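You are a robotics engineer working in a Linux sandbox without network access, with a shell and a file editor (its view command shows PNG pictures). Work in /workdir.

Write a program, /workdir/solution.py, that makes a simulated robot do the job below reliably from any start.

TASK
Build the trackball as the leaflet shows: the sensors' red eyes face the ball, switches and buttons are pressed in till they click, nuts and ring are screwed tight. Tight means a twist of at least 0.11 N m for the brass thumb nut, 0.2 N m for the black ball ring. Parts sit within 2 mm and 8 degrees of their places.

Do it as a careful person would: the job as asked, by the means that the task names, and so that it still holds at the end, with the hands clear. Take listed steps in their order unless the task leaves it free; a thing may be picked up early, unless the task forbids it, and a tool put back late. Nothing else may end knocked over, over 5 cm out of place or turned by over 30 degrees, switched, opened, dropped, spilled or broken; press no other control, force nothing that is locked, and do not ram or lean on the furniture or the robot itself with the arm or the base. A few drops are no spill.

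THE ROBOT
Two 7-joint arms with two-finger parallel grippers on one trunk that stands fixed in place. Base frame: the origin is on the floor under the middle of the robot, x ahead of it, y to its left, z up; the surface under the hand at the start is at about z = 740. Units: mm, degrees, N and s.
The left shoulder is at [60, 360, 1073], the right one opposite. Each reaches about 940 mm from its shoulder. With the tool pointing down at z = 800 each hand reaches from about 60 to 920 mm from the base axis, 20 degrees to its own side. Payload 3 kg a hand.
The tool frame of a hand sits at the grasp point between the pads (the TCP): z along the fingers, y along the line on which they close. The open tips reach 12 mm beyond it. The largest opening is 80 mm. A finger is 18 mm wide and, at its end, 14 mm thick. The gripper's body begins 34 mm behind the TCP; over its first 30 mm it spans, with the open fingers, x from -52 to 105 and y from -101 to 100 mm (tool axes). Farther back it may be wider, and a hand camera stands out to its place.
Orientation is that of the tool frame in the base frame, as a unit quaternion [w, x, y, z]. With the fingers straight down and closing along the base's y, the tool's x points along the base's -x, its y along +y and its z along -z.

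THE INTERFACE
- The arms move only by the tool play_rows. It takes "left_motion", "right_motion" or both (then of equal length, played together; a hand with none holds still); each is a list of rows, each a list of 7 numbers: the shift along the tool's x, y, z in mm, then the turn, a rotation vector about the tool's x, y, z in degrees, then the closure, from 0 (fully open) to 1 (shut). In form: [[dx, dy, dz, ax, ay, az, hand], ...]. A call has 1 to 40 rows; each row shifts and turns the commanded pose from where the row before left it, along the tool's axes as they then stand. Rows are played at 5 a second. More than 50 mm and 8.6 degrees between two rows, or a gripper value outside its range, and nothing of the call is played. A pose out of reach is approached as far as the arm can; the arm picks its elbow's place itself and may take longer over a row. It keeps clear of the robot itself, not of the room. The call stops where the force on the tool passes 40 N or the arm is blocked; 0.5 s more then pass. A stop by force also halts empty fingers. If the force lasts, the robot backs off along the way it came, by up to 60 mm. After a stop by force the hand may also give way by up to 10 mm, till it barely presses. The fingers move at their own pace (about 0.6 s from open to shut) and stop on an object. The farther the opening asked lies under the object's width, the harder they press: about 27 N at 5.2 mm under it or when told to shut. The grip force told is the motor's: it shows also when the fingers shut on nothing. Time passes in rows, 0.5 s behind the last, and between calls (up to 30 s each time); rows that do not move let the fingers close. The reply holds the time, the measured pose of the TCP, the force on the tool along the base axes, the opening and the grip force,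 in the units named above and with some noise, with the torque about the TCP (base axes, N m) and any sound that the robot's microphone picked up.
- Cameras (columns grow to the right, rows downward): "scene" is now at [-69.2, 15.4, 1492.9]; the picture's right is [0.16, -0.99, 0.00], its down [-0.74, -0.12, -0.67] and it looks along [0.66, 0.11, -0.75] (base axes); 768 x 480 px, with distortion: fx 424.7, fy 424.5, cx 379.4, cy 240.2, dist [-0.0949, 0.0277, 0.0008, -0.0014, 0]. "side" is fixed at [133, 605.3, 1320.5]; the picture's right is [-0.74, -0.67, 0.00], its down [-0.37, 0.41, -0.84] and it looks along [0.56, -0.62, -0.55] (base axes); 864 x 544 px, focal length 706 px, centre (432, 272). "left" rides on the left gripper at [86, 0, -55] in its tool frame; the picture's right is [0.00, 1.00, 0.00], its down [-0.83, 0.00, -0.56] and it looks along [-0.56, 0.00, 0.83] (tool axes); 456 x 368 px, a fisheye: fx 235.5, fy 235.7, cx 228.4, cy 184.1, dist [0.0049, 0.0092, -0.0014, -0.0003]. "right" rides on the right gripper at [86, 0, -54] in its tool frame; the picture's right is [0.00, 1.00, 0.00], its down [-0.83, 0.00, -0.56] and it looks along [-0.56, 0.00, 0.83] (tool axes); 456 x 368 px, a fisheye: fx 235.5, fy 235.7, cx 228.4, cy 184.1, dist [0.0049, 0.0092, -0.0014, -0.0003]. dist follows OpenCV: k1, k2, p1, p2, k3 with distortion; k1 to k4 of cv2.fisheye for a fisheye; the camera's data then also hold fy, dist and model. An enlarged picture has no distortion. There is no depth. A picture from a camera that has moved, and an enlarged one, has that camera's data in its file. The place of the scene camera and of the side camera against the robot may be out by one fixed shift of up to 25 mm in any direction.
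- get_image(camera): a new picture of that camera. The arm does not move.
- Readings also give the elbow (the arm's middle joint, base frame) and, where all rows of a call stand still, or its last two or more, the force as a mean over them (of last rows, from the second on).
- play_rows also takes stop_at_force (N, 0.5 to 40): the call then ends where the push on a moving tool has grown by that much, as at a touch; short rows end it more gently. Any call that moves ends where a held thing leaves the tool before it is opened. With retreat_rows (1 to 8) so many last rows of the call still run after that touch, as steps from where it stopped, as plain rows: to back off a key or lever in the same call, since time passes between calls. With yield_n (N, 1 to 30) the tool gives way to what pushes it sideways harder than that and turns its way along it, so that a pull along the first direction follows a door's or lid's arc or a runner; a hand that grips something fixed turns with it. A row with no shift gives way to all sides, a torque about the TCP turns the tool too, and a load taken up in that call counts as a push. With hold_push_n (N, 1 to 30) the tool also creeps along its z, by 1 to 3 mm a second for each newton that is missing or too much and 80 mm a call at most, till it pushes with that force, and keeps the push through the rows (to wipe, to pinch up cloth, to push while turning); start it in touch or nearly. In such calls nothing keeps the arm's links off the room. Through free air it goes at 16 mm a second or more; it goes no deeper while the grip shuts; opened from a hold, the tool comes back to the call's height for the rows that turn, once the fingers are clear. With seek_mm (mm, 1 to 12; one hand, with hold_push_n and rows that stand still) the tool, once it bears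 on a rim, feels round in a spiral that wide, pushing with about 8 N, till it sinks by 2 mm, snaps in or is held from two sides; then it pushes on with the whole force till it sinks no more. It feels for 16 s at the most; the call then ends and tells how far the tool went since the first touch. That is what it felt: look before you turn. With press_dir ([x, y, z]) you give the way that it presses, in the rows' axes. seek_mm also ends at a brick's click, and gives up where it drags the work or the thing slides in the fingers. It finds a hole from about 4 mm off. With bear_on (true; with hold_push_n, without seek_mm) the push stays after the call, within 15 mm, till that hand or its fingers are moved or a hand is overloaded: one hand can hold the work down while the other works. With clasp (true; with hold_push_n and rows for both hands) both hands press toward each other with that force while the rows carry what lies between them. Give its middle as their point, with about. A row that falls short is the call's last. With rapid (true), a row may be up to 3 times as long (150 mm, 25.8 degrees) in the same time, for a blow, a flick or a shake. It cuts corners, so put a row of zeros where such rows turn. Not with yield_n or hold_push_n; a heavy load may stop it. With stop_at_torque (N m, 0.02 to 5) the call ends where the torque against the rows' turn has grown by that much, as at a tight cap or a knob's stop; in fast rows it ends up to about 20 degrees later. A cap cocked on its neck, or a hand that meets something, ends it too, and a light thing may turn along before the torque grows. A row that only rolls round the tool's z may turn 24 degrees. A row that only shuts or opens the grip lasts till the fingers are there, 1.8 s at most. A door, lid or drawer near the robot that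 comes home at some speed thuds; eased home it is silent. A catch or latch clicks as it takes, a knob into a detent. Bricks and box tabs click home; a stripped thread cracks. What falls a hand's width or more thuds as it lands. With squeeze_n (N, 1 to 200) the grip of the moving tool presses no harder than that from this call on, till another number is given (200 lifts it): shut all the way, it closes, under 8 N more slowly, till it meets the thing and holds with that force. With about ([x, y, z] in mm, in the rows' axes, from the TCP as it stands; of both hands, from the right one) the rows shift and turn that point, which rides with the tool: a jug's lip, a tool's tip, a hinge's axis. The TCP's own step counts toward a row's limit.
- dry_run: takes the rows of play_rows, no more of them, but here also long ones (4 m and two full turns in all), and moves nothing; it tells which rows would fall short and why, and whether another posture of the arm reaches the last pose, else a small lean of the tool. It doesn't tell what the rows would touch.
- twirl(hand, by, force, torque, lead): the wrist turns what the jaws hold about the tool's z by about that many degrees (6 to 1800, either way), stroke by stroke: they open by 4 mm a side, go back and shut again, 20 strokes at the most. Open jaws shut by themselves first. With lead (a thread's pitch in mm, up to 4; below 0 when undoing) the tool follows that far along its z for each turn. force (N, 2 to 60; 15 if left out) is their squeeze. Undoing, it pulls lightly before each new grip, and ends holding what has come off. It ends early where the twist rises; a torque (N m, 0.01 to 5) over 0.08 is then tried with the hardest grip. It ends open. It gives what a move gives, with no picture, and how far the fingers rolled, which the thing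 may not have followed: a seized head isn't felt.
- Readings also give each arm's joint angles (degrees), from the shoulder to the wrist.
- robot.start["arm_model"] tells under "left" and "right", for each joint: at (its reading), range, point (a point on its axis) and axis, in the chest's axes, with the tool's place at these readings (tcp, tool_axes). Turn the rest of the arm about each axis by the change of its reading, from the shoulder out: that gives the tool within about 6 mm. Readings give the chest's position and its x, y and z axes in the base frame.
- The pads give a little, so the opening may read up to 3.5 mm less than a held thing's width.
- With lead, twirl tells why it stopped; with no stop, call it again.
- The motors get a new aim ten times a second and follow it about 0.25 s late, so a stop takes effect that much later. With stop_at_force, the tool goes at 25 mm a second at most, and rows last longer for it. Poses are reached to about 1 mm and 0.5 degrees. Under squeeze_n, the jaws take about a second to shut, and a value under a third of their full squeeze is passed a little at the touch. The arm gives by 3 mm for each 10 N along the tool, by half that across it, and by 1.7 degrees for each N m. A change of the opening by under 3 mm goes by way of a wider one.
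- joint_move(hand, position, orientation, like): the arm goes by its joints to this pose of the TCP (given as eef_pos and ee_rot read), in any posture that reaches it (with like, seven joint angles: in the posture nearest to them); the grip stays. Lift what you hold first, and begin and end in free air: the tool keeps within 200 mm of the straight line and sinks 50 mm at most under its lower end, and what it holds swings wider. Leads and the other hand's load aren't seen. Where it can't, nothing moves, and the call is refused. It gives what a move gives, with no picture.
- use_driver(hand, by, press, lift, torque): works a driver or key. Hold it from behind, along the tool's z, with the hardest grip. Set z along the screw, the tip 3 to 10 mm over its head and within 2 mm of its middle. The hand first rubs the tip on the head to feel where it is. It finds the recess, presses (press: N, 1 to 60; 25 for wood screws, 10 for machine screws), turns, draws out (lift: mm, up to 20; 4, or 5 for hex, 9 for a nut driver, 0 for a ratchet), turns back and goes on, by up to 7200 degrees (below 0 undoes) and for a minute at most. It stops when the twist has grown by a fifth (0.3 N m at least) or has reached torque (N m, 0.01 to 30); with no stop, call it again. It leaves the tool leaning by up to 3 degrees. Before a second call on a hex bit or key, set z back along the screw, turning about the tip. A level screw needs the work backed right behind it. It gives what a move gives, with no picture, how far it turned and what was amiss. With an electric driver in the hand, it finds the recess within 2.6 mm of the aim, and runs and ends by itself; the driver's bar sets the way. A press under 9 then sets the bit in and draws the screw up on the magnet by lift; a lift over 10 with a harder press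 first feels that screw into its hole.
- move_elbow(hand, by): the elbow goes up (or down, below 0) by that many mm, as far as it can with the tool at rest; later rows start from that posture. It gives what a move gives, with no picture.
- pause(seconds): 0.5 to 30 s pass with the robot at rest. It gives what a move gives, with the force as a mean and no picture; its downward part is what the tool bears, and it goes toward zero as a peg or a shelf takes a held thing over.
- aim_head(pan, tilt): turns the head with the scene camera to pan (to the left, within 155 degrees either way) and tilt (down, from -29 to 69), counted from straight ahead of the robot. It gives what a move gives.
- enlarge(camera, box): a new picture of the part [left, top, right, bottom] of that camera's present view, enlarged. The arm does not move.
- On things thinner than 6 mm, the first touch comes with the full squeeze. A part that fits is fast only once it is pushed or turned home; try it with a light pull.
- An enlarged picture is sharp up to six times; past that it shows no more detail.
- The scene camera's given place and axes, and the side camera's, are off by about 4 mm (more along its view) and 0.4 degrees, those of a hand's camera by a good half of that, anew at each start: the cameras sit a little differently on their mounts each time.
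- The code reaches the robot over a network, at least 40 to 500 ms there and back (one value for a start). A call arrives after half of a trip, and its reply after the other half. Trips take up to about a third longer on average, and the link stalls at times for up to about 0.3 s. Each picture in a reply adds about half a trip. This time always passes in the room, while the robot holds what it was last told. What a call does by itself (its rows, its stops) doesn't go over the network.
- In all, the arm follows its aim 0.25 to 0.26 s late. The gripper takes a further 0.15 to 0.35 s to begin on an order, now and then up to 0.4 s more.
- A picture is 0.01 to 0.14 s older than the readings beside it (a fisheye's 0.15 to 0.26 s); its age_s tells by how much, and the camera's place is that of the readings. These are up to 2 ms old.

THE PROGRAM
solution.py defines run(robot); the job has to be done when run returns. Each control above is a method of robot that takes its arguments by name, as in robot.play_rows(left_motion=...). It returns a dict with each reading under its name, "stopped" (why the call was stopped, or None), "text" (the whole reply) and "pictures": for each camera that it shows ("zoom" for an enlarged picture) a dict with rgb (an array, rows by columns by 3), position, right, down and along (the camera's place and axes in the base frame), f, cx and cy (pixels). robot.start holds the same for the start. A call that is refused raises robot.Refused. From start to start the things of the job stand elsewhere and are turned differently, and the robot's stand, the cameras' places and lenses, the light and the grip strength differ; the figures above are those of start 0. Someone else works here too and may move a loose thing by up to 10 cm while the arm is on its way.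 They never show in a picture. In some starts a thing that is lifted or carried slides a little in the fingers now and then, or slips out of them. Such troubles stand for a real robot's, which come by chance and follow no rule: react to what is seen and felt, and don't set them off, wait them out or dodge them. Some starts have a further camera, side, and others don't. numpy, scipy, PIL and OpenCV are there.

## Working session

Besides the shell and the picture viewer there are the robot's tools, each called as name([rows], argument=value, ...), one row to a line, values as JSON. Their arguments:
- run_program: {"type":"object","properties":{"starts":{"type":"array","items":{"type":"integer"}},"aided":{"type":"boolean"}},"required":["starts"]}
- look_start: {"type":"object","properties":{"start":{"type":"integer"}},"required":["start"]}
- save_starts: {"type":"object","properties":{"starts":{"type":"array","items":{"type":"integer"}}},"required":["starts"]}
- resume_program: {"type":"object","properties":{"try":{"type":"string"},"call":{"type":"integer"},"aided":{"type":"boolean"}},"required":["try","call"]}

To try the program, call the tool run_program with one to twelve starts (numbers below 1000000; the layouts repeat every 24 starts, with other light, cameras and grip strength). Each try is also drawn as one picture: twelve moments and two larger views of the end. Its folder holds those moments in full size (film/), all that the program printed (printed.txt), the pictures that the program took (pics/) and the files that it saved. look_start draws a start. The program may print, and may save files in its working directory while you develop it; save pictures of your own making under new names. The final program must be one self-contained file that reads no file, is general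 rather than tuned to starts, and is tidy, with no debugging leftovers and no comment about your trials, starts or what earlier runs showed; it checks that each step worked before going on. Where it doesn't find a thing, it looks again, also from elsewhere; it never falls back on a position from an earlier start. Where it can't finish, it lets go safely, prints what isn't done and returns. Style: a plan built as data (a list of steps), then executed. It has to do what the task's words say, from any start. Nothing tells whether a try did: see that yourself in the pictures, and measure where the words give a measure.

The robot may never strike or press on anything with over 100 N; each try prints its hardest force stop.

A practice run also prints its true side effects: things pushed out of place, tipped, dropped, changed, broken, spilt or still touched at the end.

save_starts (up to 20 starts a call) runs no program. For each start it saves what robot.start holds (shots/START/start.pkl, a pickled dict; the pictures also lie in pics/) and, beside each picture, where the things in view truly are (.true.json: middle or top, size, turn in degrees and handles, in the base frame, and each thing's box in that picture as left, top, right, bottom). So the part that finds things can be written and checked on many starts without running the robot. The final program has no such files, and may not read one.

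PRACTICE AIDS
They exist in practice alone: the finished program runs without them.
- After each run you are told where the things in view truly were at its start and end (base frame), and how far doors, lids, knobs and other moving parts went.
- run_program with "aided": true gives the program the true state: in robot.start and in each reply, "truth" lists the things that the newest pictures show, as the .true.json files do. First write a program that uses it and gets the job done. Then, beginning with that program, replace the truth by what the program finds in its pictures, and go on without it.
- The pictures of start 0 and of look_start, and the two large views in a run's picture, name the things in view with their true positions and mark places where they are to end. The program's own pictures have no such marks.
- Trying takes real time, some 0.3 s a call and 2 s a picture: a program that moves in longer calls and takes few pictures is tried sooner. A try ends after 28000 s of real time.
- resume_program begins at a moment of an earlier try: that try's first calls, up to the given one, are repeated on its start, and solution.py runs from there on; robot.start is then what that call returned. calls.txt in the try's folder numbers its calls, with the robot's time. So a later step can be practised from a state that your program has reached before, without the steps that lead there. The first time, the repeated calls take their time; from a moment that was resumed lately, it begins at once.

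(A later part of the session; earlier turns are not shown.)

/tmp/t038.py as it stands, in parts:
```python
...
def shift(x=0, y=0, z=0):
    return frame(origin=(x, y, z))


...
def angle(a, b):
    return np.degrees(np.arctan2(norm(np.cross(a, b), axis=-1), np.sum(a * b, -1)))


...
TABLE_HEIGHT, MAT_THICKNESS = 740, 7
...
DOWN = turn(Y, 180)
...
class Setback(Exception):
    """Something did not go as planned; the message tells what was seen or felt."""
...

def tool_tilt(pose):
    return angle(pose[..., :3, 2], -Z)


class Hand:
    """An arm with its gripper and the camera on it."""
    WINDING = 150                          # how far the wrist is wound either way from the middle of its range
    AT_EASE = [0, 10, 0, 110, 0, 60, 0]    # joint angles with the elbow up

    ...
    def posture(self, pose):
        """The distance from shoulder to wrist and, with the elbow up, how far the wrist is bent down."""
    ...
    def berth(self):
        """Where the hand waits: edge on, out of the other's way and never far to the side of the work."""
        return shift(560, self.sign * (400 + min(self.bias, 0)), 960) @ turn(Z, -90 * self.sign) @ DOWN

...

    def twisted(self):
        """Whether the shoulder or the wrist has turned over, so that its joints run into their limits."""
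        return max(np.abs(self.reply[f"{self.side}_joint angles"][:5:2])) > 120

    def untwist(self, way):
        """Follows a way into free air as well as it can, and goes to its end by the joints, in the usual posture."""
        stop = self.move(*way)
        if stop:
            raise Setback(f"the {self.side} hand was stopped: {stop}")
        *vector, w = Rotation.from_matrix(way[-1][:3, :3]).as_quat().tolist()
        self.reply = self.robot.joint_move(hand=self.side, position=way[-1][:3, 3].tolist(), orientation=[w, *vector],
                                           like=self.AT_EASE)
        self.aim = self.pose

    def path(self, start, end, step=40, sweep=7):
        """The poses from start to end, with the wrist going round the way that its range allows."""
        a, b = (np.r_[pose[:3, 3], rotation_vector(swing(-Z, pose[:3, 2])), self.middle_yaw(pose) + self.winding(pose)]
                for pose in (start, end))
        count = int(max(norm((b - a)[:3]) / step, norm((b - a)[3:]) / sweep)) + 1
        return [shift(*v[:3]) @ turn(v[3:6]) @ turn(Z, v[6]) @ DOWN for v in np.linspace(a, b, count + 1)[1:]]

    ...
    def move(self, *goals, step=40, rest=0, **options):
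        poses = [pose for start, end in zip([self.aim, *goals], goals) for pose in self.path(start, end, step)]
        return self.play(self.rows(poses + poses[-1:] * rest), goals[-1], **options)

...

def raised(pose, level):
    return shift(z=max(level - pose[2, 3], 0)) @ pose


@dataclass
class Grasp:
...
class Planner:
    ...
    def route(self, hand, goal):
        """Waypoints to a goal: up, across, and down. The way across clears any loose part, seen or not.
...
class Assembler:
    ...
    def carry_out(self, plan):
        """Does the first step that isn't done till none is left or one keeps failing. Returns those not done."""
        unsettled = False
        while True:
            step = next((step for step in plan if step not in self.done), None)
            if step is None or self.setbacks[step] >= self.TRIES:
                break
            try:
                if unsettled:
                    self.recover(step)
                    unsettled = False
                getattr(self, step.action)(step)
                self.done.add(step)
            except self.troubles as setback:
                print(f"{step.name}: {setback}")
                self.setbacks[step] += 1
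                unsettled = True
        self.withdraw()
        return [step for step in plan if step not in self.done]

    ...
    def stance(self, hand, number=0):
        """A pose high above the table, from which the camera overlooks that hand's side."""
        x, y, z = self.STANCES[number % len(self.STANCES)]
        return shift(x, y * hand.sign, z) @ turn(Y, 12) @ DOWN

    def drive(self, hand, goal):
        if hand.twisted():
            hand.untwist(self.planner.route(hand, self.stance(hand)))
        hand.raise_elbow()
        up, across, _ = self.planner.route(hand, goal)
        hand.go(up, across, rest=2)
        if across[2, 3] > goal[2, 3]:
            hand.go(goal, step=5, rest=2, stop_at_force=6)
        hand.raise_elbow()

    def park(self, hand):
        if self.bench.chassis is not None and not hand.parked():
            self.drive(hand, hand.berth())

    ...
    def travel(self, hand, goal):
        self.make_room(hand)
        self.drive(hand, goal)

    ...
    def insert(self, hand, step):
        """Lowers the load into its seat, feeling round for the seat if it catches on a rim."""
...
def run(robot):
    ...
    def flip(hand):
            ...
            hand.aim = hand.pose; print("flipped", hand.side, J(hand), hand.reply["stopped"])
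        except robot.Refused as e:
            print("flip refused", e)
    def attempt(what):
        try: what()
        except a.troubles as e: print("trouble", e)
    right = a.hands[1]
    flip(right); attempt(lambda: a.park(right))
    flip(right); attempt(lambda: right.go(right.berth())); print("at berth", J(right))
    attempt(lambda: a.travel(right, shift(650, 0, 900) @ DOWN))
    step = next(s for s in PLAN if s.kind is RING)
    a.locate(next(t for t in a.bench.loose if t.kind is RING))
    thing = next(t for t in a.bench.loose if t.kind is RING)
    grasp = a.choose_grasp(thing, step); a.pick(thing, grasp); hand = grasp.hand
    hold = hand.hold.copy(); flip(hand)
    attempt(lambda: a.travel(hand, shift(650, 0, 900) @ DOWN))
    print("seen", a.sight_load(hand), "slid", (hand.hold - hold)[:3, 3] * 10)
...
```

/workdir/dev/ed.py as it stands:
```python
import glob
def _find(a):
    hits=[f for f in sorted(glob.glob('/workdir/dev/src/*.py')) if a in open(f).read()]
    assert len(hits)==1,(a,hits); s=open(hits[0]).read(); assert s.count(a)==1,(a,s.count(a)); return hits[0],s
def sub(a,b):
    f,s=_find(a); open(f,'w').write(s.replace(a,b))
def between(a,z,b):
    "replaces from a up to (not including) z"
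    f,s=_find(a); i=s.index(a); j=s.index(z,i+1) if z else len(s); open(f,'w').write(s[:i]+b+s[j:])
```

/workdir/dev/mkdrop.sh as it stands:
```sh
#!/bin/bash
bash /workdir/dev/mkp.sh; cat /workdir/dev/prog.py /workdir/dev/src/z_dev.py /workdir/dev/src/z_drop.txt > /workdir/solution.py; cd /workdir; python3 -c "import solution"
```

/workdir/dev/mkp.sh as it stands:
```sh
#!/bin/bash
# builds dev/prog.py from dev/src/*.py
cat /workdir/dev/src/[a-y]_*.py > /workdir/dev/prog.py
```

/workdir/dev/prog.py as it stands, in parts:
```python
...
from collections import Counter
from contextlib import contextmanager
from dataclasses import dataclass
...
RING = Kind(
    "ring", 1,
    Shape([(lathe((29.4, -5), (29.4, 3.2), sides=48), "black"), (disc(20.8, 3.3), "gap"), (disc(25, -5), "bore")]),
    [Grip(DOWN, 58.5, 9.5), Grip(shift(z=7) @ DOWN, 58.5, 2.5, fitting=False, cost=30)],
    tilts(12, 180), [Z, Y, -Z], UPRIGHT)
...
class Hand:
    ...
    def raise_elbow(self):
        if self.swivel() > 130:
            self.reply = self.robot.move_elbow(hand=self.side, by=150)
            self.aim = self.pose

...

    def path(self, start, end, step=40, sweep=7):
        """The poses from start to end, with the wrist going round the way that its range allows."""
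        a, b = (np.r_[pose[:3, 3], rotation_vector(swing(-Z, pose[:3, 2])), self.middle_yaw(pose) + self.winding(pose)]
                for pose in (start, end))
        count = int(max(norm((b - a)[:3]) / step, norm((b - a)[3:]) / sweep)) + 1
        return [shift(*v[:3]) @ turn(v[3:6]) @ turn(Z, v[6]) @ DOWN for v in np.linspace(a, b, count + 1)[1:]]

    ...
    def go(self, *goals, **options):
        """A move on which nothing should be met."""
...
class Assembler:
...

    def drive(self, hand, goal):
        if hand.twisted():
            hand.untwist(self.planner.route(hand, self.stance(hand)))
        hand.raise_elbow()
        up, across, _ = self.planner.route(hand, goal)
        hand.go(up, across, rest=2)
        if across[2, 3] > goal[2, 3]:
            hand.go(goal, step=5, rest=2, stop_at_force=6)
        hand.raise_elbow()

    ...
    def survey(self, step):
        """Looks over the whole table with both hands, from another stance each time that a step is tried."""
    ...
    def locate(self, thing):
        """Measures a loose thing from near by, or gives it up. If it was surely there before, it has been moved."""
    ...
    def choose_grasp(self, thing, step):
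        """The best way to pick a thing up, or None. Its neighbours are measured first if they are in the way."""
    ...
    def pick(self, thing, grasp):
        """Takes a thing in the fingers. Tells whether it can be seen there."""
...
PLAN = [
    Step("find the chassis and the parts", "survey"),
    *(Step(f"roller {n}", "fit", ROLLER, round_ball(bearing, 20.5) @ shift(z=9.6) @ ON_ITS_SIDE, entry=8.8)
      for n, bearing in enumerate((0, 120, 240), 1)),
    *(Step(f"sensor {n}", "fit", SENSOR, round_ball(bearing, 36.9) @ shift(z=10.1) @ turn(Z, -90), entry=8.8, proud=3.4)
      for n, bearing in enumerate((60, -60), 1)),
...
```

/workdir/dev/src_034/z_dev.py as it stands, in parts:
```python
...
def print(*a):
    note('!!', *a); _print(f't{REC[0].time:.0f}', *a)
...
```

View /workdir/runs/038_start42/film.png

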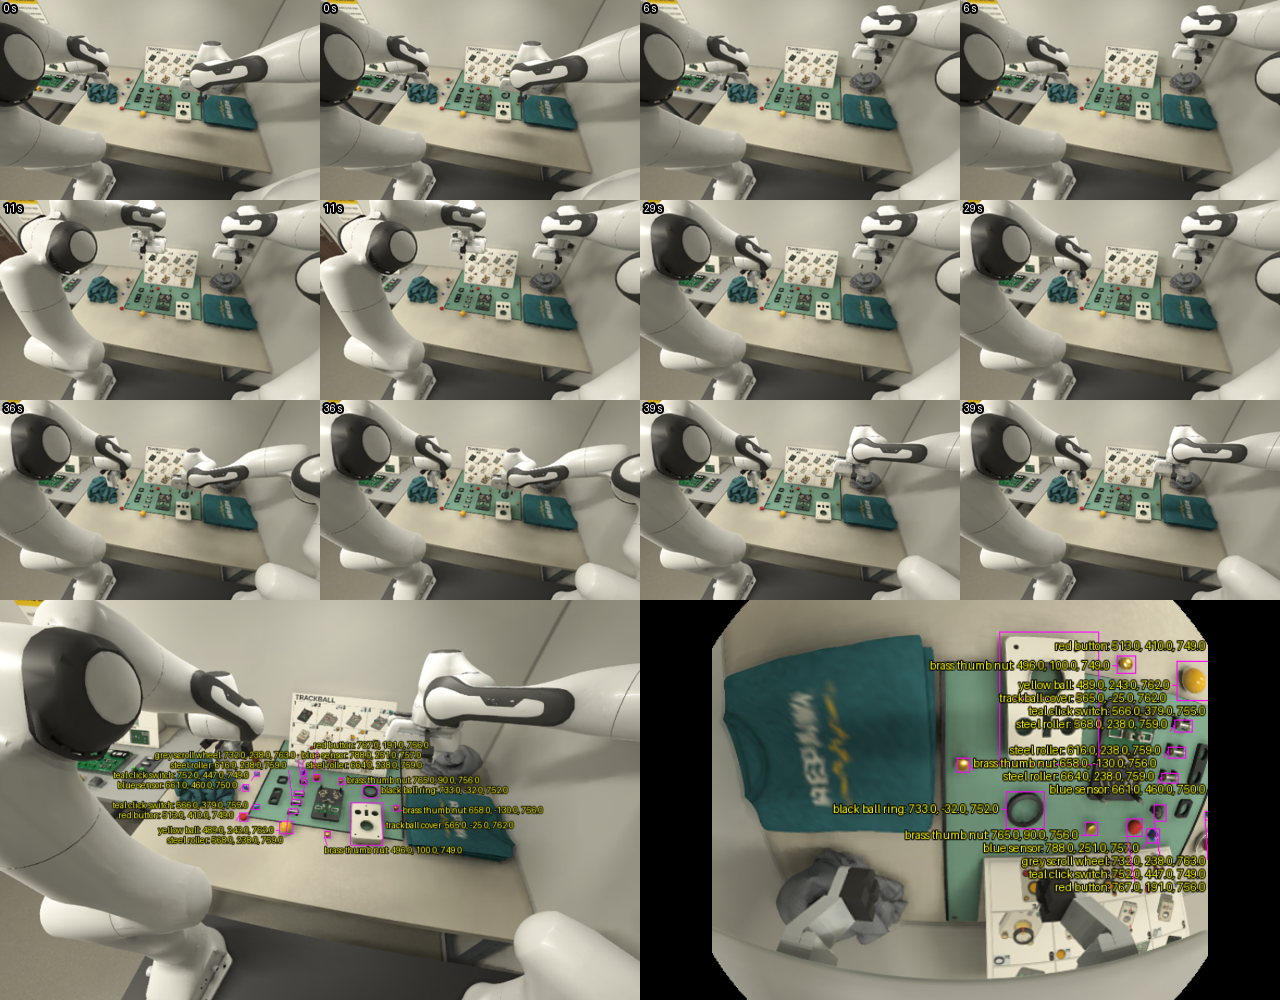

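```bash
cd /workdir; python3 - <<'EOF'
import sys; sys.path.insert(0,'/workdir/dev')
from ed import *
between('    def twisted(self):','    def path(self, start, end','''    def twisted(self):
        """Whether the wrist or the shoulder has turned over, or the upright upper arm is wound so that it will."""
        _, pitch, upper_arm, _, forearm, _, _ = self.reply[f"{self.side}_joint angles"]
        return (pitch < 15 and abs(upper_arm) > 45) or abs(forearm) > 120

    def untwist(self, goal):
        """Rises into free air and goes from there to a high goal by the joints, into the usual posture."""
        self.move(raised(self.aim, TABLE_HEIGHT + 210))
        if self.pose[2, 3] < TABLE_HEIGHT + 140:
            raise Setback(f"the {self.side} hand can't rise to unwind its arm")
        *vector, w = Rotation.from_matrix(goal[:3, :3]).as_quat().tolist()
        self.reply = self.robot.joint_move(hand=self.side, position=goal[:3, 3].tolist(), orientation=[w, *vector],
                                           like=self.AT_EASE)
        self.aim = self.pose
        if self.reply["stopped"]:
            raise Setback(f"the {self.side} hand was stopped: {self.reply['stopped']}")

''')
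sub('hand.untwist(self.planner.route(hand, self.stance(hand)))','hand.untwist(self.stance(hand))')
sub('''def raised(pose, level):
    return shift(z=max(level - pose[2, 3], 0)) @ pose


''','')
sub('''def tool_tilt(pose):
    return angle(pose[..., :3, 2], -Z)

''','''def tool_tilt(pose):
    return angle(pose[..., :3, 2], -Z)


def raised(pose, level):
    return shift(z=max(level - pose[2, 3], 0)) @ pose

''')
EOF
sh dev/mkp.sh; awk 'length>120' dev/prog.py | wc -l; grep -n "^TABLE_HEIGHT\|TABLE_HEIGHT.*=" dev/prog.py | head -3
cat dev/prog.py > solution.py; sed -n '/^def run(robot):/,$p' /tmp/t038.py | awk '/^def run/{n++} n>=2' > /tmp/tail.py
python3 - <<'EOF'
s=open('/tmp/tail.py').read()
a=s.index('    flip(right); attempt(lambda: right.go'); b=s.index('    step = next(')
s=s[:a]+'''    def wind(hand, like):
        pose = hand.berth(); a.park(hand)
        *v, w = Rotation.from_matrix(pose[:3, :3]).as_quat().tolist()
        now = J(hand); like = [now[0] + like, now[1], now[2] - like, *now[3:]]
        try:
            hand.reply = robot.joint_move(hand=hand.side, position=pose[:3, 3].tolist(), orientation=[w, *v], like=[float(x) for x in like])
            hand.aim = hand.pose; print("wound", hand.side, J(hand), hand.reply["stopped"])
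        except robot.Refused as e:
            print("wind refused", e)
    for hand in a.hands:
        for by in (95, -80):
            wind(hand, by); attempt(lambda: a.travel(hand, shift(780, 100, 860) @ DOWN)); print("  then", J(hand))
'''+s[b:]
open('/workdir/solution.py','a').write('\n\n'+s)
EOF
python3 -c "import solution"; tail -42 solution.py | head -20
```

```text
0
235:TABLE_HEIGHT, MAT_THICKNESS = 740, 7
    J = lambda h: np.array(h.reply[h.side + "_joint angles"])
    old = Hand.untwist
    def untwist(h, way):
        before, t = J(h), h.reply["time"]; old(h, way)
        print("untwist", h.side, before, "->", J(h), h.pose[:3, 3], "w", h.width, "load", bool(h.load), h.reply["stopped"], "%.1f s" % (h.reply["time"] - t))
    Hand.untwist = untwist
    a = Assembler(proxy)
    a.survey(PLAN[0])
    def flip(hand):
        pose = shift(601, 20 * hand.sign, 909) @ DOWN
        a.travel(hand, pose)
        *v, w = Rotation.from_matrix(pose[:3, :3]).as_quat().tolist()
        try:
            hand.reply = robot.joint_move(hand=hand.side, position=pose[:3, 3].tolist(), orientation=[w, *v], like=[162, -45, -121, 104, -44, 58, 58])
            hand.aim = hand.pose; print("flipped", hand.side, J(hand), hand.reply["stopped"])
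        except robot.Refused as e:
            print("flip refused", e)
    def attempt(what):
        try: what()
        except a.troubles as e: print("trouble", e)
```

resume_program(try="034_start42", call=1)

```text
start 42: the program crashed; ended at 56 s after 29 calls; force stops 0; side effects: none; picture: runs/039_start42/film.png
truly, at the start (base frame, mm): steel roller middle [568.0, 238.0, 759.0], turned -90.0 degrees; steel roller middle [616.0, 238.0, 759.0], turned -90.0 degrees; steel roller middle [664.0, 238.0, 759.0], turned -90.0 degrees; blue sensor middle [661.0, 460.0, 750.0], turned 69.0 degrees; blue sensor middle [788.0, 251.0, 757.0], turned -24.0 degrees; grey scroll wheel middle [732.0, 238.0, 763.0], turned -90.0 degrees; trackball cover middle [565.0, -25.0, 762.0], turned 95.0 degrees; yellow ball middle [489.0, 243.0, 762.0], turned -9.0 degrees; teal click switch middle [752.0, 447.0, 749.0], turned -93.0 degrees; teal click switch middle [566.0, 379.0, 755.0], turned -65.0 degrees; brass thumb nut middle [765.0, 90.0, 756.0], turned -76.0 degrees; brass thumb nut middle [496.0, 100.0, 749.0], turned 73.0 degrees; brass thumb nut middle [658.0, -130.0, 756.0], turned -25.0 degrees; black ball ring middle [733.0, -32.0, 752.0], turned -18.0 degrees; red button middle [767.0, 191.0, 756.0], turned -44.0 degrees; red button middle [513.0, 410.0, 749.0], turned 11.0 degrees
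truly, at the end (base frame, mm): steel roller middle [568.0, 238.0, 759.0], turned -90.0 degrees; steel roller middle [616.0, 238.0, 759.0], turned -90.0 degrees; steel roller middle [664.0, 238.0, 759.0], turned -90.0 degrees; blue sensor middle [661.0, 460.0, 750.0], turned 69.0 degrees; blue sensor middle [788.0, 251.0, 757.0], turned -24.0 degrees; grey scroll wheel middle [732.0, 238.0, 763.0], turned -90.0 degrees; trackball cover middle [565.0, -25.0, 762.0], turned 95.0 degrees; yellow ball middle [489.0, 243.0, 762.0], turned -9.0 degrees; teal click switch middle [752.0, 447.0, 749.0], turned -93.0 degrees; teal click switch middle [566.0, 379.0, 755.0], turned -65.0 degrees; brass thumb nut middle [765.0, 90.0, 756.0], turned -76.0 degrees; brass thumb nut middle [496.0, 100.0, 749.0], turned 73.0 degrees; brass thumb nut middle [658.0, -130.0, 756.0], turned -25.0 degrees; black ball ring middle [733.0, -32.0, 752.0], turned -18.0 degrees; red button middle [767.0, 191.0, 756.0], turned -44.0 degrees; red button middle [513.0, 410.0, 749.0], turned 11.0 degrees
flipped right [ 161.  -46. -120.  104.  -46.   59.   60.] None
   joint move from [ 157.  -45. -114.  103.  -46.   64.   60.] [600. -20. 951.] elbow [ 315. -385. 1274.]
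trouble the right hand was stopped: stopped (right hand): the arm was blocked; the commanded pose is now the measured one
wound left [  71.    5.  -76.  135.    7.   44. -100.] None
   joint move from [129. -33. -91. 102. -36.  67.  52.] [ 636. -108. 1150.] elbow [ 234. -444. 1335.]
trouble the right hand was stopped: stopped (right hand): the arm was blocked (forearm on something outside); the commanded pose is now the measured one
  then [  71.    5.  -76.  135.    7.   44. -100.]
wound left [  8.   1. -13. 135.   1.  44. -95.] None
   joint move from [129. -31. -92. 102. -33.  66.  50.] [ 635. -109. 1154.] elbow [ 226. -437. 1341.]
trouble the right hand was stopped: stopped (right hand): the arm was blocked; the commanded pose is now the measured one
  then [  8.   1. -13. 135.   1.  44. -95.]
   joint move from [124. -30. -88. 102. -32.  67.  49.] [ 635. -121. 1180.] elbow [ 212. -438. 1352.]
Traceback (most recent call last):
  File "solution.py", line 1938, in run
    wind(hand, by); attempt(lambda: a.travel(hand, shift(780, 100, 860) @ DOWN)); print("  then", J(hand))
    ~~~~^^^^^^^^^^
  File "solution.py", line 1928, in wind
    pose = hand.berth(); a.park(hand)
                         ~~~~~~^^^^^^
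  File "solution.py", line 1484, in park
    self.drive(hand, hand.berth())
    ~~~~~~~~~~^^^^^^^^^^^^^^^^^^^^
  File "solution.py", line 1474, in drive
    hand.untwist(self.stance(hand))
    ~~~~~~~~~~~~^^^^^^^^^^^^^^^^^^^
  File "solution.py", line 1908, in untwist
    before, t = J(h), h.reply["time"]; old(h, way)
                                       ~~~^^^^^^^^
  File "solution.py", line 769, in untwist
    raise Setback(f"the {self.side} hand was stopped: {self.reply['stopped']}")
<run_path>.Setback: the right hand was stopped: stopped (right hand): the arm was blocked; the commanded pose is now the measured one
```

```bash
cd /workdir; cp solution.py /tmp/t039.py; cp dev/prog.py solution.py
```

```text
(no output)
```

```bash
cd /workdir; cp dev/src_034/*.py dev/src/; python3 - <<'EOF'
import sys; sys.path.insert(0,'/workdir/dev')
from ed import *
sub('''    def path(self, start, end, step=40, sweep=7):
''','''    def twisted(self):
        """Whether the wrist or the shoulder has turned over, or the upright upper arm is wound so that it will."""
        _, pitch, upper_arm, _, forearm, _, _ = self.reply[f"{self.side}_joint angles"]
        return (pitch < 15 and abs(upper_arm) > 45) or abs(forearm) > 120

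    def untwist(self):
        """High above the table, brings the upper arm upright and only then unwinds it, so that the elbow stays in."""
        self.move(shift(z=max(TABLE_HEIGHT + 210 - self.aim[2, 3], 0)) @ self.aim)
        if self.pose[2, 3] < TABLE_HEIGHT + 140:
            raise Setback(f"the {self.side} hand can't rise to unwind its arm")
        for wound in (self.reply[f"{self.side}_joint angles"][0], 0):
            self.reply = self.robot.joint_move(hand=self.side, position=[552, 300 * self.sign, 960],
                                               orientation=[0, 0, 1, 0], like=[wound, 0, 7 - wound, 135, 0, 45, 7])
            self.aim = self.pose
            if self.reply["stopped"]:
                raise Setback(f"the {self.side} hand was stopped: {self.reply['stopped']}")

    def path(self, start, end, step=40, sweep=7):
''')
sub('''    def drive(self, hand, goal):
        hand.raise_elbow()
''','''    def drive(self, hand, goal):
        if hand.twisted():
            hand.untwist()
        hand.raise_elbow()
''')
EOF
sh dev/mkp.sh; awk 'length>120' dev/prog.py | wc -l; diff dev/prog_034.py dev/prog.py | grep -c '^[<>]'
cat dev/prog.py > solution.py; (echo; echo; sed -n '/^def run(robot):/,$p' /tmp/t039.py | awk '/^def run/{n++} n>=2' | sed 's/def untwist(h, way):/def untwist(h):/; s/old(h, way)/old(h)/; s/for by in (95, -80):/for by in (110, -90):/') >> solution.py
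python3 - <<'EOF'
s=open('/workdir/solution.py').read()
s=s.replace('''    for hand in a.hands:
        for by in''','''    for hand in a.hands[::-1]:
        for by in''')
s=s.replace('''    step = next(s for s in PLAN if s.kind is RING)''','''    flip(a.hands[0]); attempt(lambda: a.park(a.hands[0]))
    step = next(s for s in PLAN if s.kind is RING)''')
open('/workdir/solution.py','w').write(s)
EOF
python3 -c "import solution"
```

```text
0
19
```

resume_program(try="034_start42", call=1)

```text
start 42: the program ran to its end; ended at 256 s after 93 calls; force stops 0; side effects: none; picture: runs/040_start42/film.png
truly, at the start (base frame, mm): steel roller middle [568.0, 238.0, 759.0], turned -90.0 degrees; steel roller middle [616.0, 238.0, 759.0], turned -90.0 degrees; steel roller middle [664.0, 238.0, 759.0], turned -90.0 degrees; blue sensor middle [661.0, 460.0, 750.0], turned 69.0 degrees; blue sensor middle [788.0, 251.0, 757.0], turned -24.0 degrees; grey scroll wheel middle [732.0, 238.0, 763.0], turned -90.0 degrees; trackball cover middle [565.0, -25.0, 762.0], turned 95.0 degrees; yellow ball middle [489.0, 243.0, 762.0], turned -9.0 degrees; teal click switch middle [752.0, 447.0, 749.0], turned -93.0 degrees; teal click switch middle [566.0, 379.0, 755.0], turned -65.0 degrees; brass thumb nut middle [765.0, 90.0, 756.0], turned -76.0 degrees; brass thumb nut middle [496.0, 100.0, 749.0], turned 73.0 degrees; brass thumb nut middle [658.0, -130.0, 756.0], turned -25.0 degrees; black ball ring middle [733.0, -32.0, 752.0], turned -18.0 degrees; red button middle [767.0, 191.0, 756.0], turned -44.0 degrees; red button middle [513.0, 410.0, 749.0], turned 11.0 degrees
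truly, at the end (base frame, mm): steel roller middle [568.0, 238.0, 759.0], turned -90.0 degrees; steel roller middle [616.0, 238.0, 759.0], turned -90.0 degrees; steel roller middle [664.0, 238.0, 759.0], turned -90.0 degrees; blue sensor middle [661.0, 460.0, 750.0], turned 69.0 degrees; blue sensor middle [788.0, 251.0, 757.0], turned -24.0 degrees; grey scroll wheel middle [732.0, 238.0, 763.0], turned -90.0 degrees; trackball cover middle [565.0, -25.0, 762.0], turned 95.0 degrees; yellow ball middle [489.0, 243.0, 762.0], turned -9.0 degrees; teal click switch middle [752.0, 447.0, 749.0], turned -93.0 degrees; teal click switch middle [566.0, 379.0, 755.0], turned -65.0 degrees; brass thumb nut middle [765.0, 90.0, 756.0], turned -76.0 degrees; brass thumb nut middle [496.0, 100.0, 749.0], turned 73.0 degrees; brass thumb nut middle [658.0, -130.0, 756.0], turned -25.0 degrees; black ball ring middle [706.0, -30.0, 752.0], turned 22.0 degrees; red button middle [767.0, 191.0, 756.0], turned -44.0 degrees; red button middle [513.0, 410.0, 749.0], turned 11.0 degrees
  23.  27.  81.  16.]
wound left [ 91. -11. -96. 135. -15.  45. -84.] None
   joint move from [ 91. -10. -96. 135. -15.  45. -84.] [560. 400. 960.] elbow [ 143.  424. 1383.]
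   joint move from [ 87.   2. -80. 136.   3.  44.   5.] [552. 299. 960.] elbow [ 143.  341. 1388.]
untwist left [ 91. -11. -96. 135. -15.  45. -84.] -> [ 57.   0. -50. 136.   0.  44.   7.] [552. 300. 960.] w 69.8 load False None 12.5 s
  then [ 37.  58. -28.  65.  27.  63.   8.]
wound left [-55.   2.  51. 135.  -2.  44. -93.] None
   joint move from [-55.   2.  51. 135.  -2.  44. -93.] [560. 400. 960.] elbow [ 148.  377. 1389.]
   joint move from [-44.   0.  52. 136.   0.  43.   7.] [552. 300. 960.] elbow [ 146.  346. 1393.]
untwist left [-55.   2.  51. 135.  -2.  44. -93.] -> [-44.   0.  52. 136.   0.  43.   7.] [552. 300. 960.] w 69.8 load False None 6.2 s
  then [ -0.  59.  33.  65. -31.  64.  33.]
flipped left [ 161.  -45. -120.  104.  -46.   59.   59.] None
   joint move from [ 157.  -45. -114.  103.  -46.   64.   59.] [601.  21. 949.] elbow [ 320.  384. 1277.]
   joint move from [ 145.   -0. -138.  136.   -0.   44.    7.] [552. 300. 960.] elbow [ 143.  352. 1388.]
untwist left [ 161.  -45. -120.  104.  -46.   59.   59.] -> [ 145.   -0. -138.  136.   -0.   44.    7.] [552. 300. 961.] w 69.8 load False None 8.4 s
flipped right [ 161.  -46. -120.  104.  -46.   59.   60.] None
   joint move from [ 158.  -45. -114.  103.  -46.   64.   60.] [602. -20. 950.] elbow [ 316. -387. 1273.]
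   joint move from [ 147.   -0. -140.  136.   -0.   44.    8.] [ 552. -299.  960.] elbow [ 145. -351. 1390.]
untwist right [ 161.  -46. -120.  104.  -46.   59.   60.] -> [ 146.   -0. -140.  136.   -0.   43.    7.] [ 552. -300.  960.] w 57.5 load True None 9.8 s
seen True slid [ 2.  0. -1.]
   joint move from [ 163.  -57. -111.   88.  -55.   74.   59.] [650.  -0. 950.] elbow [ 353. -370. 1220.]
   joint move from [ 150.   -0. -143.  136.   -0.   43.    7.] [ 552. -300.  960.] elbow [ 146. -350. 1390.]
untwist right [ 163.  -58. -112.   89.  -56.   72.   60.] -> [ 150.   -0. -143.  136.   -0.   44.    7.] [ 552. -300.  960.] w 57.5 load True None 39.1 s
   joint move from [161. -73. -98.  76. -71.  86.  41.] [707. -31. 947.] elbow [ 376. -382. 1153.]
   joint move from [ 148.   -0. -142.  136.   -0.   44.    7.] [ 552. -300.  960.] elbow [ 144. -351. 1388.]
untwist right [ 162.  -83. -106.   77.  -79.   76.   42.] -> [ 148.    0. -141.  136.   -0.   43.    7.] [ 552. -300.  960.] w 69.7 load False None 9.7 s
```

```bash
cd /workdir; cp solution.py /tmp/t040.py; cp dev/prog.py solution.py
```

```text
(no output)
```

```bash
cd /workdir; python3 - <<'EOF'
import sys; sys.path.insert(0,'/workdir/dev')
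from ed import *
between('        for wound in (self.reply','            self.aim = self.pose\n            if self.reply["stopped"]:\n                raise','''        wound = self.reply[f"{self.side}_joint angles"][0]
        for x, z, posture in ((552, 960, [wound, 0, 7 - wound, 135, 0, 45, 7]), (680, 1000, [6, 17, 0, 106, 0, 57, 6])):
            self.reply = self.robot.joint_move(hand=self.side, position=[x, 300 * self.sign, z],
                                               orientation=[0, 0, 1, 0], like=posture)
''')
EOF
sh dev/mkp.sh; awk 'length>120' dev/prog.py | wc -l; diff dev/prog_034.py dev/prog.py
cat dev/prog.py > solution.py; (echo; echo; sed -n '/^def run(robot):/,$p' /tmp/t040.py | awk '/^def run/{n++} n>=2' | sed 's/print("   joint move from".*/pass/') >> solution.py
python3 -c "import solution"
```

```text
0
748a749,766
>     def twisted(self):
>         """Whether the wrist or the shoulder has turned over, or the upright upper arm is wound so that it will."""
>         _, pitch, upper_arm, _, forearm, _, _ = self.reply[f"{self.side}_joint angles"]
>         return (pitch < 15 and abs(upper_arm) > 45) or abs(forearm) > 120
> 
>     def untwist(self):
>         """High above the table, brings the upper arm upright and only then unwinds it, so that the elbow stays in."""
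>         self.move(shift(z=max(TABLE_HEIGHT + 210 - self.aim[2, 3], 0)) @ self.aim)
>         if self.pose[2, 3] < TABLE_HEIGHT + 140:
>             raise Setback(f"the {self.side} hand can't rise to unwind its arm")
>         wound = self.reply[f"{self.side}_joint angles"][0]
>         for x, z, posture in ((552, 960, [wound, 0, 7 - wound, 135, 0, 45, 7]), (680, 1000, [6, 17, 0, 106, 0, 57, 6])):
>             self.reply = self.robot.joint_move(hand=self.side, position=[x, 300 * self.sign, z],
>                                                orientation=[0, 0, 1, 0], like=posture)
>             self.aim = self.pose
>             if self.reply["stopped"]:
>                 raise Setback(f"the {self.side} hand was stopped: {self.reply['stopped']}")
> 
1449a1468,1469
>         if hand.twisted():
>             hand.untwist()
```

resume_program(try="034_start42", call=1)

```text
start 42: the program ran to its end; ended at 219 s after 82 calls; force stops 0; side effects: tb ring is still touched; picture: runs/041_start42/film.png
truly, at the start (base frame, mm): steel roller middle [568.0, 238.0, 759.0], turned -90.0 degrees; steel roller middle [616.0, 238.0, 759.0], turned -90.0 degrees; steel roller middle [664.0, 238.0, 759.0], turned -90.0 degrees; blue sensor middle [661.0, 460.0, 750.0], turned 69.0 degrees; blue sensor middle [788.0, 251.0, 757.0], turned -24.0 degrees; grey scroll wheel middle [732.0, 238.0, 763.0], turned -90.0 degrees; trackball cover middle [565.0, -25.0, 762.0], turned 95.0 degrees; yellow ball middle [489.0, 243.0, 762.0], turned -9.0 degrees; teal click switch middle [752.0, 447.0, 749.0], turned -93.0 degrees; teal click switch middle [566.0, 379.0, 755.0], turned -65.0 degrees; brass thumb nut middle [765.0, 90.0, 756.0], turned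 -76.0 degrees; brass thumb nut middle [496.0, 100.0, 749.0], turned 73.0 degrees; brass thumb nut middle [658.0, -130.0, 756.0], turned -25.0 degrees; black ball ring middle [733.0, -32.0, 752.0], turned -18.0 degrees; red button middle [767.0, 191.0, 756.0], turned -44.0 degrees; red button middle [513.0, 410.0, 749.0], turned 11.0 degrees
truly, at the end (base frame, mm): steel roller middle [568.0, 238.0, 759.0], turned -90.0 degrees; steel roller middle [616.0, 238.0, 759.0], turned -90.0 degrees; steel roller middle [664.0, 238.0, 759.0], turned -90.0 degrees; blue sensor middle [661.0, 460.0, 750.0], turned 69.0 degrees; blue sensor middle [788.0, 251.0, 757.0], turned -24.0 degrees; grey scroll wheel middle [732.0, 238.0, 763.0], turned -90.0 degrees; trackball cover middle [565.0, -25.0, 762.0], turned 95.0 degrees; yellow ball middle [489.0, 243.0, 762.0], turned -9.0 degrees; teal click switch middle [752.0, 447.0, 749.0], turned -93.0 degrees; teal click switch middle [566.0, 379.0, 755.0], turned -65.0 degrees; brass thumb nut middle [765.0, 90.0, 756.0], turned -76.0 degrees; brass thumb nut middle [496.0, 100.0, 749.0], turned 73.0 degrees; brass thumb nut middle [658.0, -130.0, 756.0], turned -25.0 degrees; black ball ring middle [553.0, -300.0, 951.0], turned 18.0 degrees; red button middle [767.0, 191.0, 756.0], turned -44.0 degrees; red button middle [513.0, 410.0, 749.0], turned 11.0 degrees
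flipped right [ 161.  -45. -120.  104.  -46.   59.   60.] None
untwist right [ 161.  -45. -120.  104.  -46.   59.   60.] -> [  6.  17.  -1. 107.   0.  56.   5.] [ 680. -300. 1000.] w 70.3 load False None 8.2 s
wound right [ 109.  -11. -100.  134.  -15.   45.  -70.] None
untwist right [ 109.  -11. -100.  134.  -15.   45.  -70.] -> [  7.  17.  -1. 107.   0.  56.   5.] [ 680. -300. 1000.] w 70.3 load False None 7.2 s
trouble the right hand fell short of its aim
  then [29. 76.  3. 22. -3. 81. 30.]
wound right [-91. -10. 100. 134.  14.  45. -92.] None
untwist right [-91. -10. 100. 134.  14.  45. -92.] -> [  6.  17.  -0. 107.   0.  56.   5.] [ 680. -299. 1000.] w 70.3 load False None 7.5 s
trouble the right hand fell short of its aim
  then [28. 73.  4. 29. -3. 78. 30.]
wound left [ 91. -10. -95. 135. -15.  45. -84.] None
untwist left [ 91. -10. -95. 135. -15.  45. -84.] -> [  6.  17.  -1. 107.   0.  56.   5.] [ 680.  300. 1000.] w 69.8 load False None 12.5 s
  then [19. 54.  2. 67. -2. 59. 21.]
wound left [-103.   -7.   99.  135.   10.   44. -102.] None
untwist left [-103.   -7.   99.  135.   10.   44. -102.] -> [  6.  17.  -1. 107.   0.  56.   5.] [ 680.  300. 1000.] w 69.8 load False None 8.1 s
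  then [18. 55.  2. 65. -2. 60. 21.]
flipped left [ 161.  -46. -120.  104.  -46.   59.   60.] None
untwist left [ 161.  -46. -120.  104.  -46.   59.   60.] -> [  7.  17.  -1. 107.   0.  56.   5.] [ 680.  300. 1000.] w 69.8 load False None 8.8 s
flipped right [ 161.  -46. -120.  104.  -46.   59.   60.] None
trouble it found no way there; nothing moved
seen True slid [ 3. -0. -2.]
clearing the right hand: it found no way there; nothing moved
```

```bash
cd /workdir; cp solution.py /tmp/t041.py; cp dev/prog.py solution.py; cat runs/041_start42/printed.txt
```

```text
flipped right [ 161.  -45. -120.  104.  -46.   59.   60.] None
untwist right [ 161.  -45. -120.  104.  -46.   59.   60.] -> [  6.  17.  -1. 107.   0.  56.   5.] [ 680. -300. 1000.] w 70.3 load False None 8.2 s
wound right [ 109.  -11. -100.  134.  -15.   45.  -70.] None
untwist right [ 109.  -11. -100.  134.  -15.   45.  -70.] -> [  7.  17.  -1. 107.   0.  56.   5.] [ 680. -300. 1000.] w 70.3 load False None 7.2 s
trouble the right hand fell short of its aim
  then [29. 76.  3. 22. -3. 81. 30.]
wound right [-91. -10. 100. 134.  14.  45. -92.] None
untwist right [-91. -10. 100. 134.  14.  45. -92.] -> [  6.  17.  -0. 107.   0.  56.   5.] [ 680. -299. 1000.] w 70.3 load False None 7.5 s
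trouble the right hand fell short of its aim
  then [28. 73.  4. 29. -3. 78. 30.]
wound left [ 91. -10. -95. 135. -15.  45. -84.] None
untwist left [ 91. -10. -95. 135. -15.  45. -84.] -> [  6.  17.  -1. 107.   0.  56.   5.] [ 680.  300. 1000.] w 69.8 load False None 12.5 s
  then [19. 54.  2. 67. -2. 59. 21.]
wound left [-103.   -7.   99.  135.   10.   44. -102.] None
untwist left [-103.   -7.   99.  135.   10.   44. -102.] -> [  6.  17.  -1. 107.   0.  56.   5.] [ 680.  300. 1000.] w 69.8 load False None 8.1 s
  then [18. 55.  2. 65. -2. 60. 21.]
flipped left [ 161.  -46. -120.  104.  -46.   59.   60.] None
untwist left [ 161.  -46. -120.  104.  -46.   59.   60.] -> [  7.  17.  -1. 107.   0.  56.   5.] [ 680.  300. 1000.] w 69.8 load False None 8.8 s
flipped right [ 161.  -46. -120.  104.  -46.   59.   60.] None
trouble it found no way there; nothing moved
seen True slid [ 3. -0. -2.]
clearing the right hand: it found no way there; nothing moved
```

```bash
cd /workdir; cat dev/prog.py > solution.py; cat >> solution.py <<'EOF'


def run(robot):
    np.set_printoptions(precision=0, suppress=True, linewidth=200)
    start = dict(robot.pause(seconds=0.5))
    start["pictures"] = {s: robot.get_image(camera=s)["pictures"][s] for s in ("left", "right")}
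    class Proxy:
        Refused = robot.Refused
        def __getattr__(self, name):
            return getattr(robot, name)
    proxy = Proxy(); proxy.start = start
    J = lambda h: np.array(h.reply[h.side + "_joint angles"])
    a = Assembler(proxy)
    a.survey(PLAN[0])
    step = next(s for s in PLAN if s.kind is RING)
    a.locate(next(t for t in a.bench.loose if t.kind is RING))
    thing = next(t for t in a.bench.loose if t.kind is RING)
    grasp = a.choose_grasp(thing, step); a.pick(thing, grasp); hand = grasp.hand
    def jm(p, like):
        try:
            hand.reply = robot.joint_move(hand=hand.side, position=[p[0], p[1] * hand.sign, p[2]], orientation=[0, 0, 1, 0], like=[float(x) for x in like])
            hand.aim = hand.pose; print("  ok", p, J(hand), hand.reply["stopped"]); return True
        except robot.Refused as e:
            print("  refused", p, like, e); return False
    hand.go(shift(601, 20 * hand.sign, 950) @ DOWN)
    options = [((680, 300, 1000), [6, 17, 0, 106, 0, 57, 6]), ((640, 230, 1100), [12, 10, 0, 100, 0, 68, 12]), ((600, 300, 960), [6, 8, 0, 128, 0, 45, 6]),
               ((660, 200, 960), [15, 22, 0, 110, 0, 48, 15]), ((601, 20, 950), [32, 25, 0, 102, 0, 53, 32])]
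    for n in range(5):
        print("round", n)
        if J(hand)[0] < 100:
            hand.go(shift(601, 20 * hand.sign, 950) @ DOWN)
            jm((601, 20, 950), [162, -45, -121, 104, -44, 58, 58])
            jm((552, 300, 960), [157, 0, -150, 135, 0, 45, 7])
        jm(*options[n])
EOF
python3 -c "import solution"
```

```text
(no output)
```

resume_program(try="034_start42", call=1)

```text
start 42: the program ran to its end; ended at 80 s after 46 calls; force stops 0; side effects: tb ring is still touched; picture: runs/042_start42/film.png
truly, at the start (base frame, mm): steel roller middle [568.0, 238.0, 759.0], turned -90.0 degrees; steel roller middle [616.0, 238.0, 759.0], turned -90.0 degrees; steel roller middle [664.0, 238.0, 759.0], turned -90.0 degrees; blue sensor middle [661.0, 460.0, 750.0], turned 69.0 degrees; blue sensor middle [788.0, 251.0, 757.0], turned -24.0 degrees; grey scroll wheel middle [732.0, 238.0, 763.0], turned -90.0 degrees; trackball cover middle [565.0, -25.0, 762.0], turned 95.0 degrees; yellow ball middle [489.0, 243.0, 762.0], turned -9.0 degrees; teal click switch middle [752.0, 447.0, 749.0], turned -93.0 degrees; teal click switch middle [566.0, 379.0, 755.0], turned -65.0 degrees; brass thumb nut middle [765.0, 90.0, 756.0], turned -76.0 degrees; brass thumb nut middle [496.0, 100.0, 749.0], turned 73.0 degrees; brass thumb nut middle [658.0, -130.0, 756.0], turned -25.0 degrees; black ball ring middle [733.0, -32.0, 752.0], turned -18.0 degrees; red button middle [767.0, 191.0, 756.0], turned -44.0 degrees; red button middle [513.0, 410.0, 749.0], turned 11.0 degrees
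truly, at the end (base frame, mm): steel roller middle [568.0, 238.0, 759.0], turned -90.0 degrees; steel roller middle [616.0, 238.0, 759.0], turned -90.0 degrees; steel roller middle [664.0, 238.0, 759.0], turned -90.0 degrees; blue sensor middle [661.0, 460.0, 750.0], turned 69.0 degrees; blue sensor middle [788.0, 251.0, 757.0], turned -24.0 degrees; grey scroll wheel middle [732.0, 238.0, 763.0], turned -90.0 degrees; trackball cover middle [565.0, -25.0, 762.0], turned 95.0 degrees; yellow ball middle [489.0, 243.0, 762.0], turned -9.0 degrees; teal click switch middle [752.0, 447.0, 749.0], turned -93.0 degrees; teal click switch middle [566.0, 379.0, 755.0], turned -65.0 degrees; brass thumb nut middle [765.0, 90.0, 756.0], turned -76.0 degrees; brass thumb nut middle [496.0, 100.0, 749.0], turned 73.0 degrees; brass thumb nut middle [658.0, -130.0, 756.0], turned -25.0 degrees; black ball ring middle [553.0, -299.0, 950.0], turned -110.0 degrees; red button middle [767.0, 191.0, 756.0], turned -44.0 degrees; red button middle [513.0, 410.0, 749.0], turned 11.0 degrees
round 0
  refused (601, 20, 950) [162, -45, -121, 104, -44, 58, 58] it found no way there; nothing moved
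  refused (552, 300, 960) [157, 0, -150, 135, 0, 45, 7] it found no way there; nothing moved
  ok (680, 300, 1000) [  7.  17.  -1. 107.   0.  56.   6.] None
round 1
  refused (601, 20, 950) [162, -45, -121, 104, -44, 58, 58] it found no way there; nothing moved
  refused (552, 300, 960) [157, 0, -150, 135, 0, 45, 7] it found no way there; nothing moved
  ok (640, 230, 1100) [ 12.   7.   1. 106.   0.  68.  13.] None
round 2
  ok (601, 20, 950) [ 159.  -42. -117.  103.  -42.   62.   58.] None
  ok (552, 300, 960) [ 146.   -0. -139.  136.   -1.   43.    7.] None
  refused (600, 300, 960) [6, 8, 0, 128, 0, 45, 6] it found no way there; nothing moved
round 3
  refused (660, 200, 960) [15, 22, 0, 110, 0, 48, 15] it found no way there; nothing moved
round 4
  refused (601, 20, 950) [32, 25, 0, 102, 0, 53, 32] it found no way there; nothing moved
```

```bash
cd /workdir; cp solution.py /tmp/t042.py; cp dev/prog.py solution.py
```

```text
(no output)
```

```bash
cd /workdir; python3 - <<'EOF'
import sys; sys.path.insert(0,'/workdir/dev')
from ed import *
between('        wound = self.reply[f"{self.side}_joint angles"][0]','    def path(self, start, end','''        wound = self.reply[f"{self.side}_joint angles"][0]
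        upright, usual = [wound, 0, 7 - wound, 135, 0, 45, 7], [6, 17, 0, 106, 0, 57, 6]
        with suppress(self.robot.Refused):    # the arm then works on as it is, and tries again before its next way
            for x, z, posture in ((552, 960, upright), (680, 1000, usual)):
                self.reply = self.robot.joint_move(hand=self.side, position=[x, 300 * self.sign, z],
                                                   orientation=[0, 0, 1, 0], like=posture)
                self.aim = self.pose
                if self.reply["stopped"]:
                    raise Setback(f"the {self.side} hand was stopped: {self.reply['stopped']}")

''')
sub('from contextlib import contextmanager','from contextlib import contextmanager, suppress')
sub('        if hand.twisted():\n','        if hand.twisted() and not hand.load:\n')
EOF
sh dev/mkp.sh; awk 'length>120' dev/prog.py | wc -l; diff dev/prog_034.py dev/prog.py; cp -r dev/src dev/src_043; cp dev/prog.py dev/prog_043.py; cp dev/prog.py solution.py; python3 -c "import solution"; rm -rf __pycache__; tail -4 solution.py
```

```text
0
10c10
< from contextlib import contextmanager
---
> from contextlib import contextmanager, suppress
748a749,768
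>     def twisted(self):
>         """Whether the wrist or the shoulder has turned over, or the upright upper arm is wound so that it will."""
>         _, pitch, upper_arm, _, forearm, _, _ = self.reply[f"{self.side}_joint angles"]
>         return (pitch < 15 and abs(upper_arm) > 45) or abs(forearm) > 120
> 
>     def untwist(self):
>         """High above the table, brings the upper arm upright and only then unwinds it, so that the elbow stays in."""
>         self.move(shift(z=max(TABLE_HEIGHT + 210 - self.aim[2, 3], 0)) @ self.aim)
>         if self.pose[2, 3] < TABLE_HEIGHT + 140:
>             raise Setback(f"the {self.side} hand can't rise to unwind its arm")
>         wound = self.reply[f"{self.side}_joint angles"][0]
>         upright, usual = [wound, 0, 7 - wound, 135, 0, 45, 7], [6, 17, 0, 106, 0, 57, 6]
>         with suppress(self.robot.Refused):    # the arm then works on as it is, and tries again before its next way
>             for x, z, posture in ((552, 960, upright), (680, 1000, usual)):
>                 self.reply = self.robot.joint_move(hand=self.side, position=[x, 300 * self.sign, z],
>                                                    orientation=[0, 0, 1, 0], like=posture)
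>                 self.aim = self.pose
>                 if self.reply["stopped"]:
>                     raise Setback(f"the {self.side} hand was stopped: {self.reply['stopped']}")
> 
1449a1470,1471
>         if hand.twisted() and not hand.load:
>             hand.untwist()

def run(robot):
    left = Assembler(robot).carry_out(PLAN)
    print("Not done: " + ", ".join(step.name for step in left) if left else "The trackball is built.")
```

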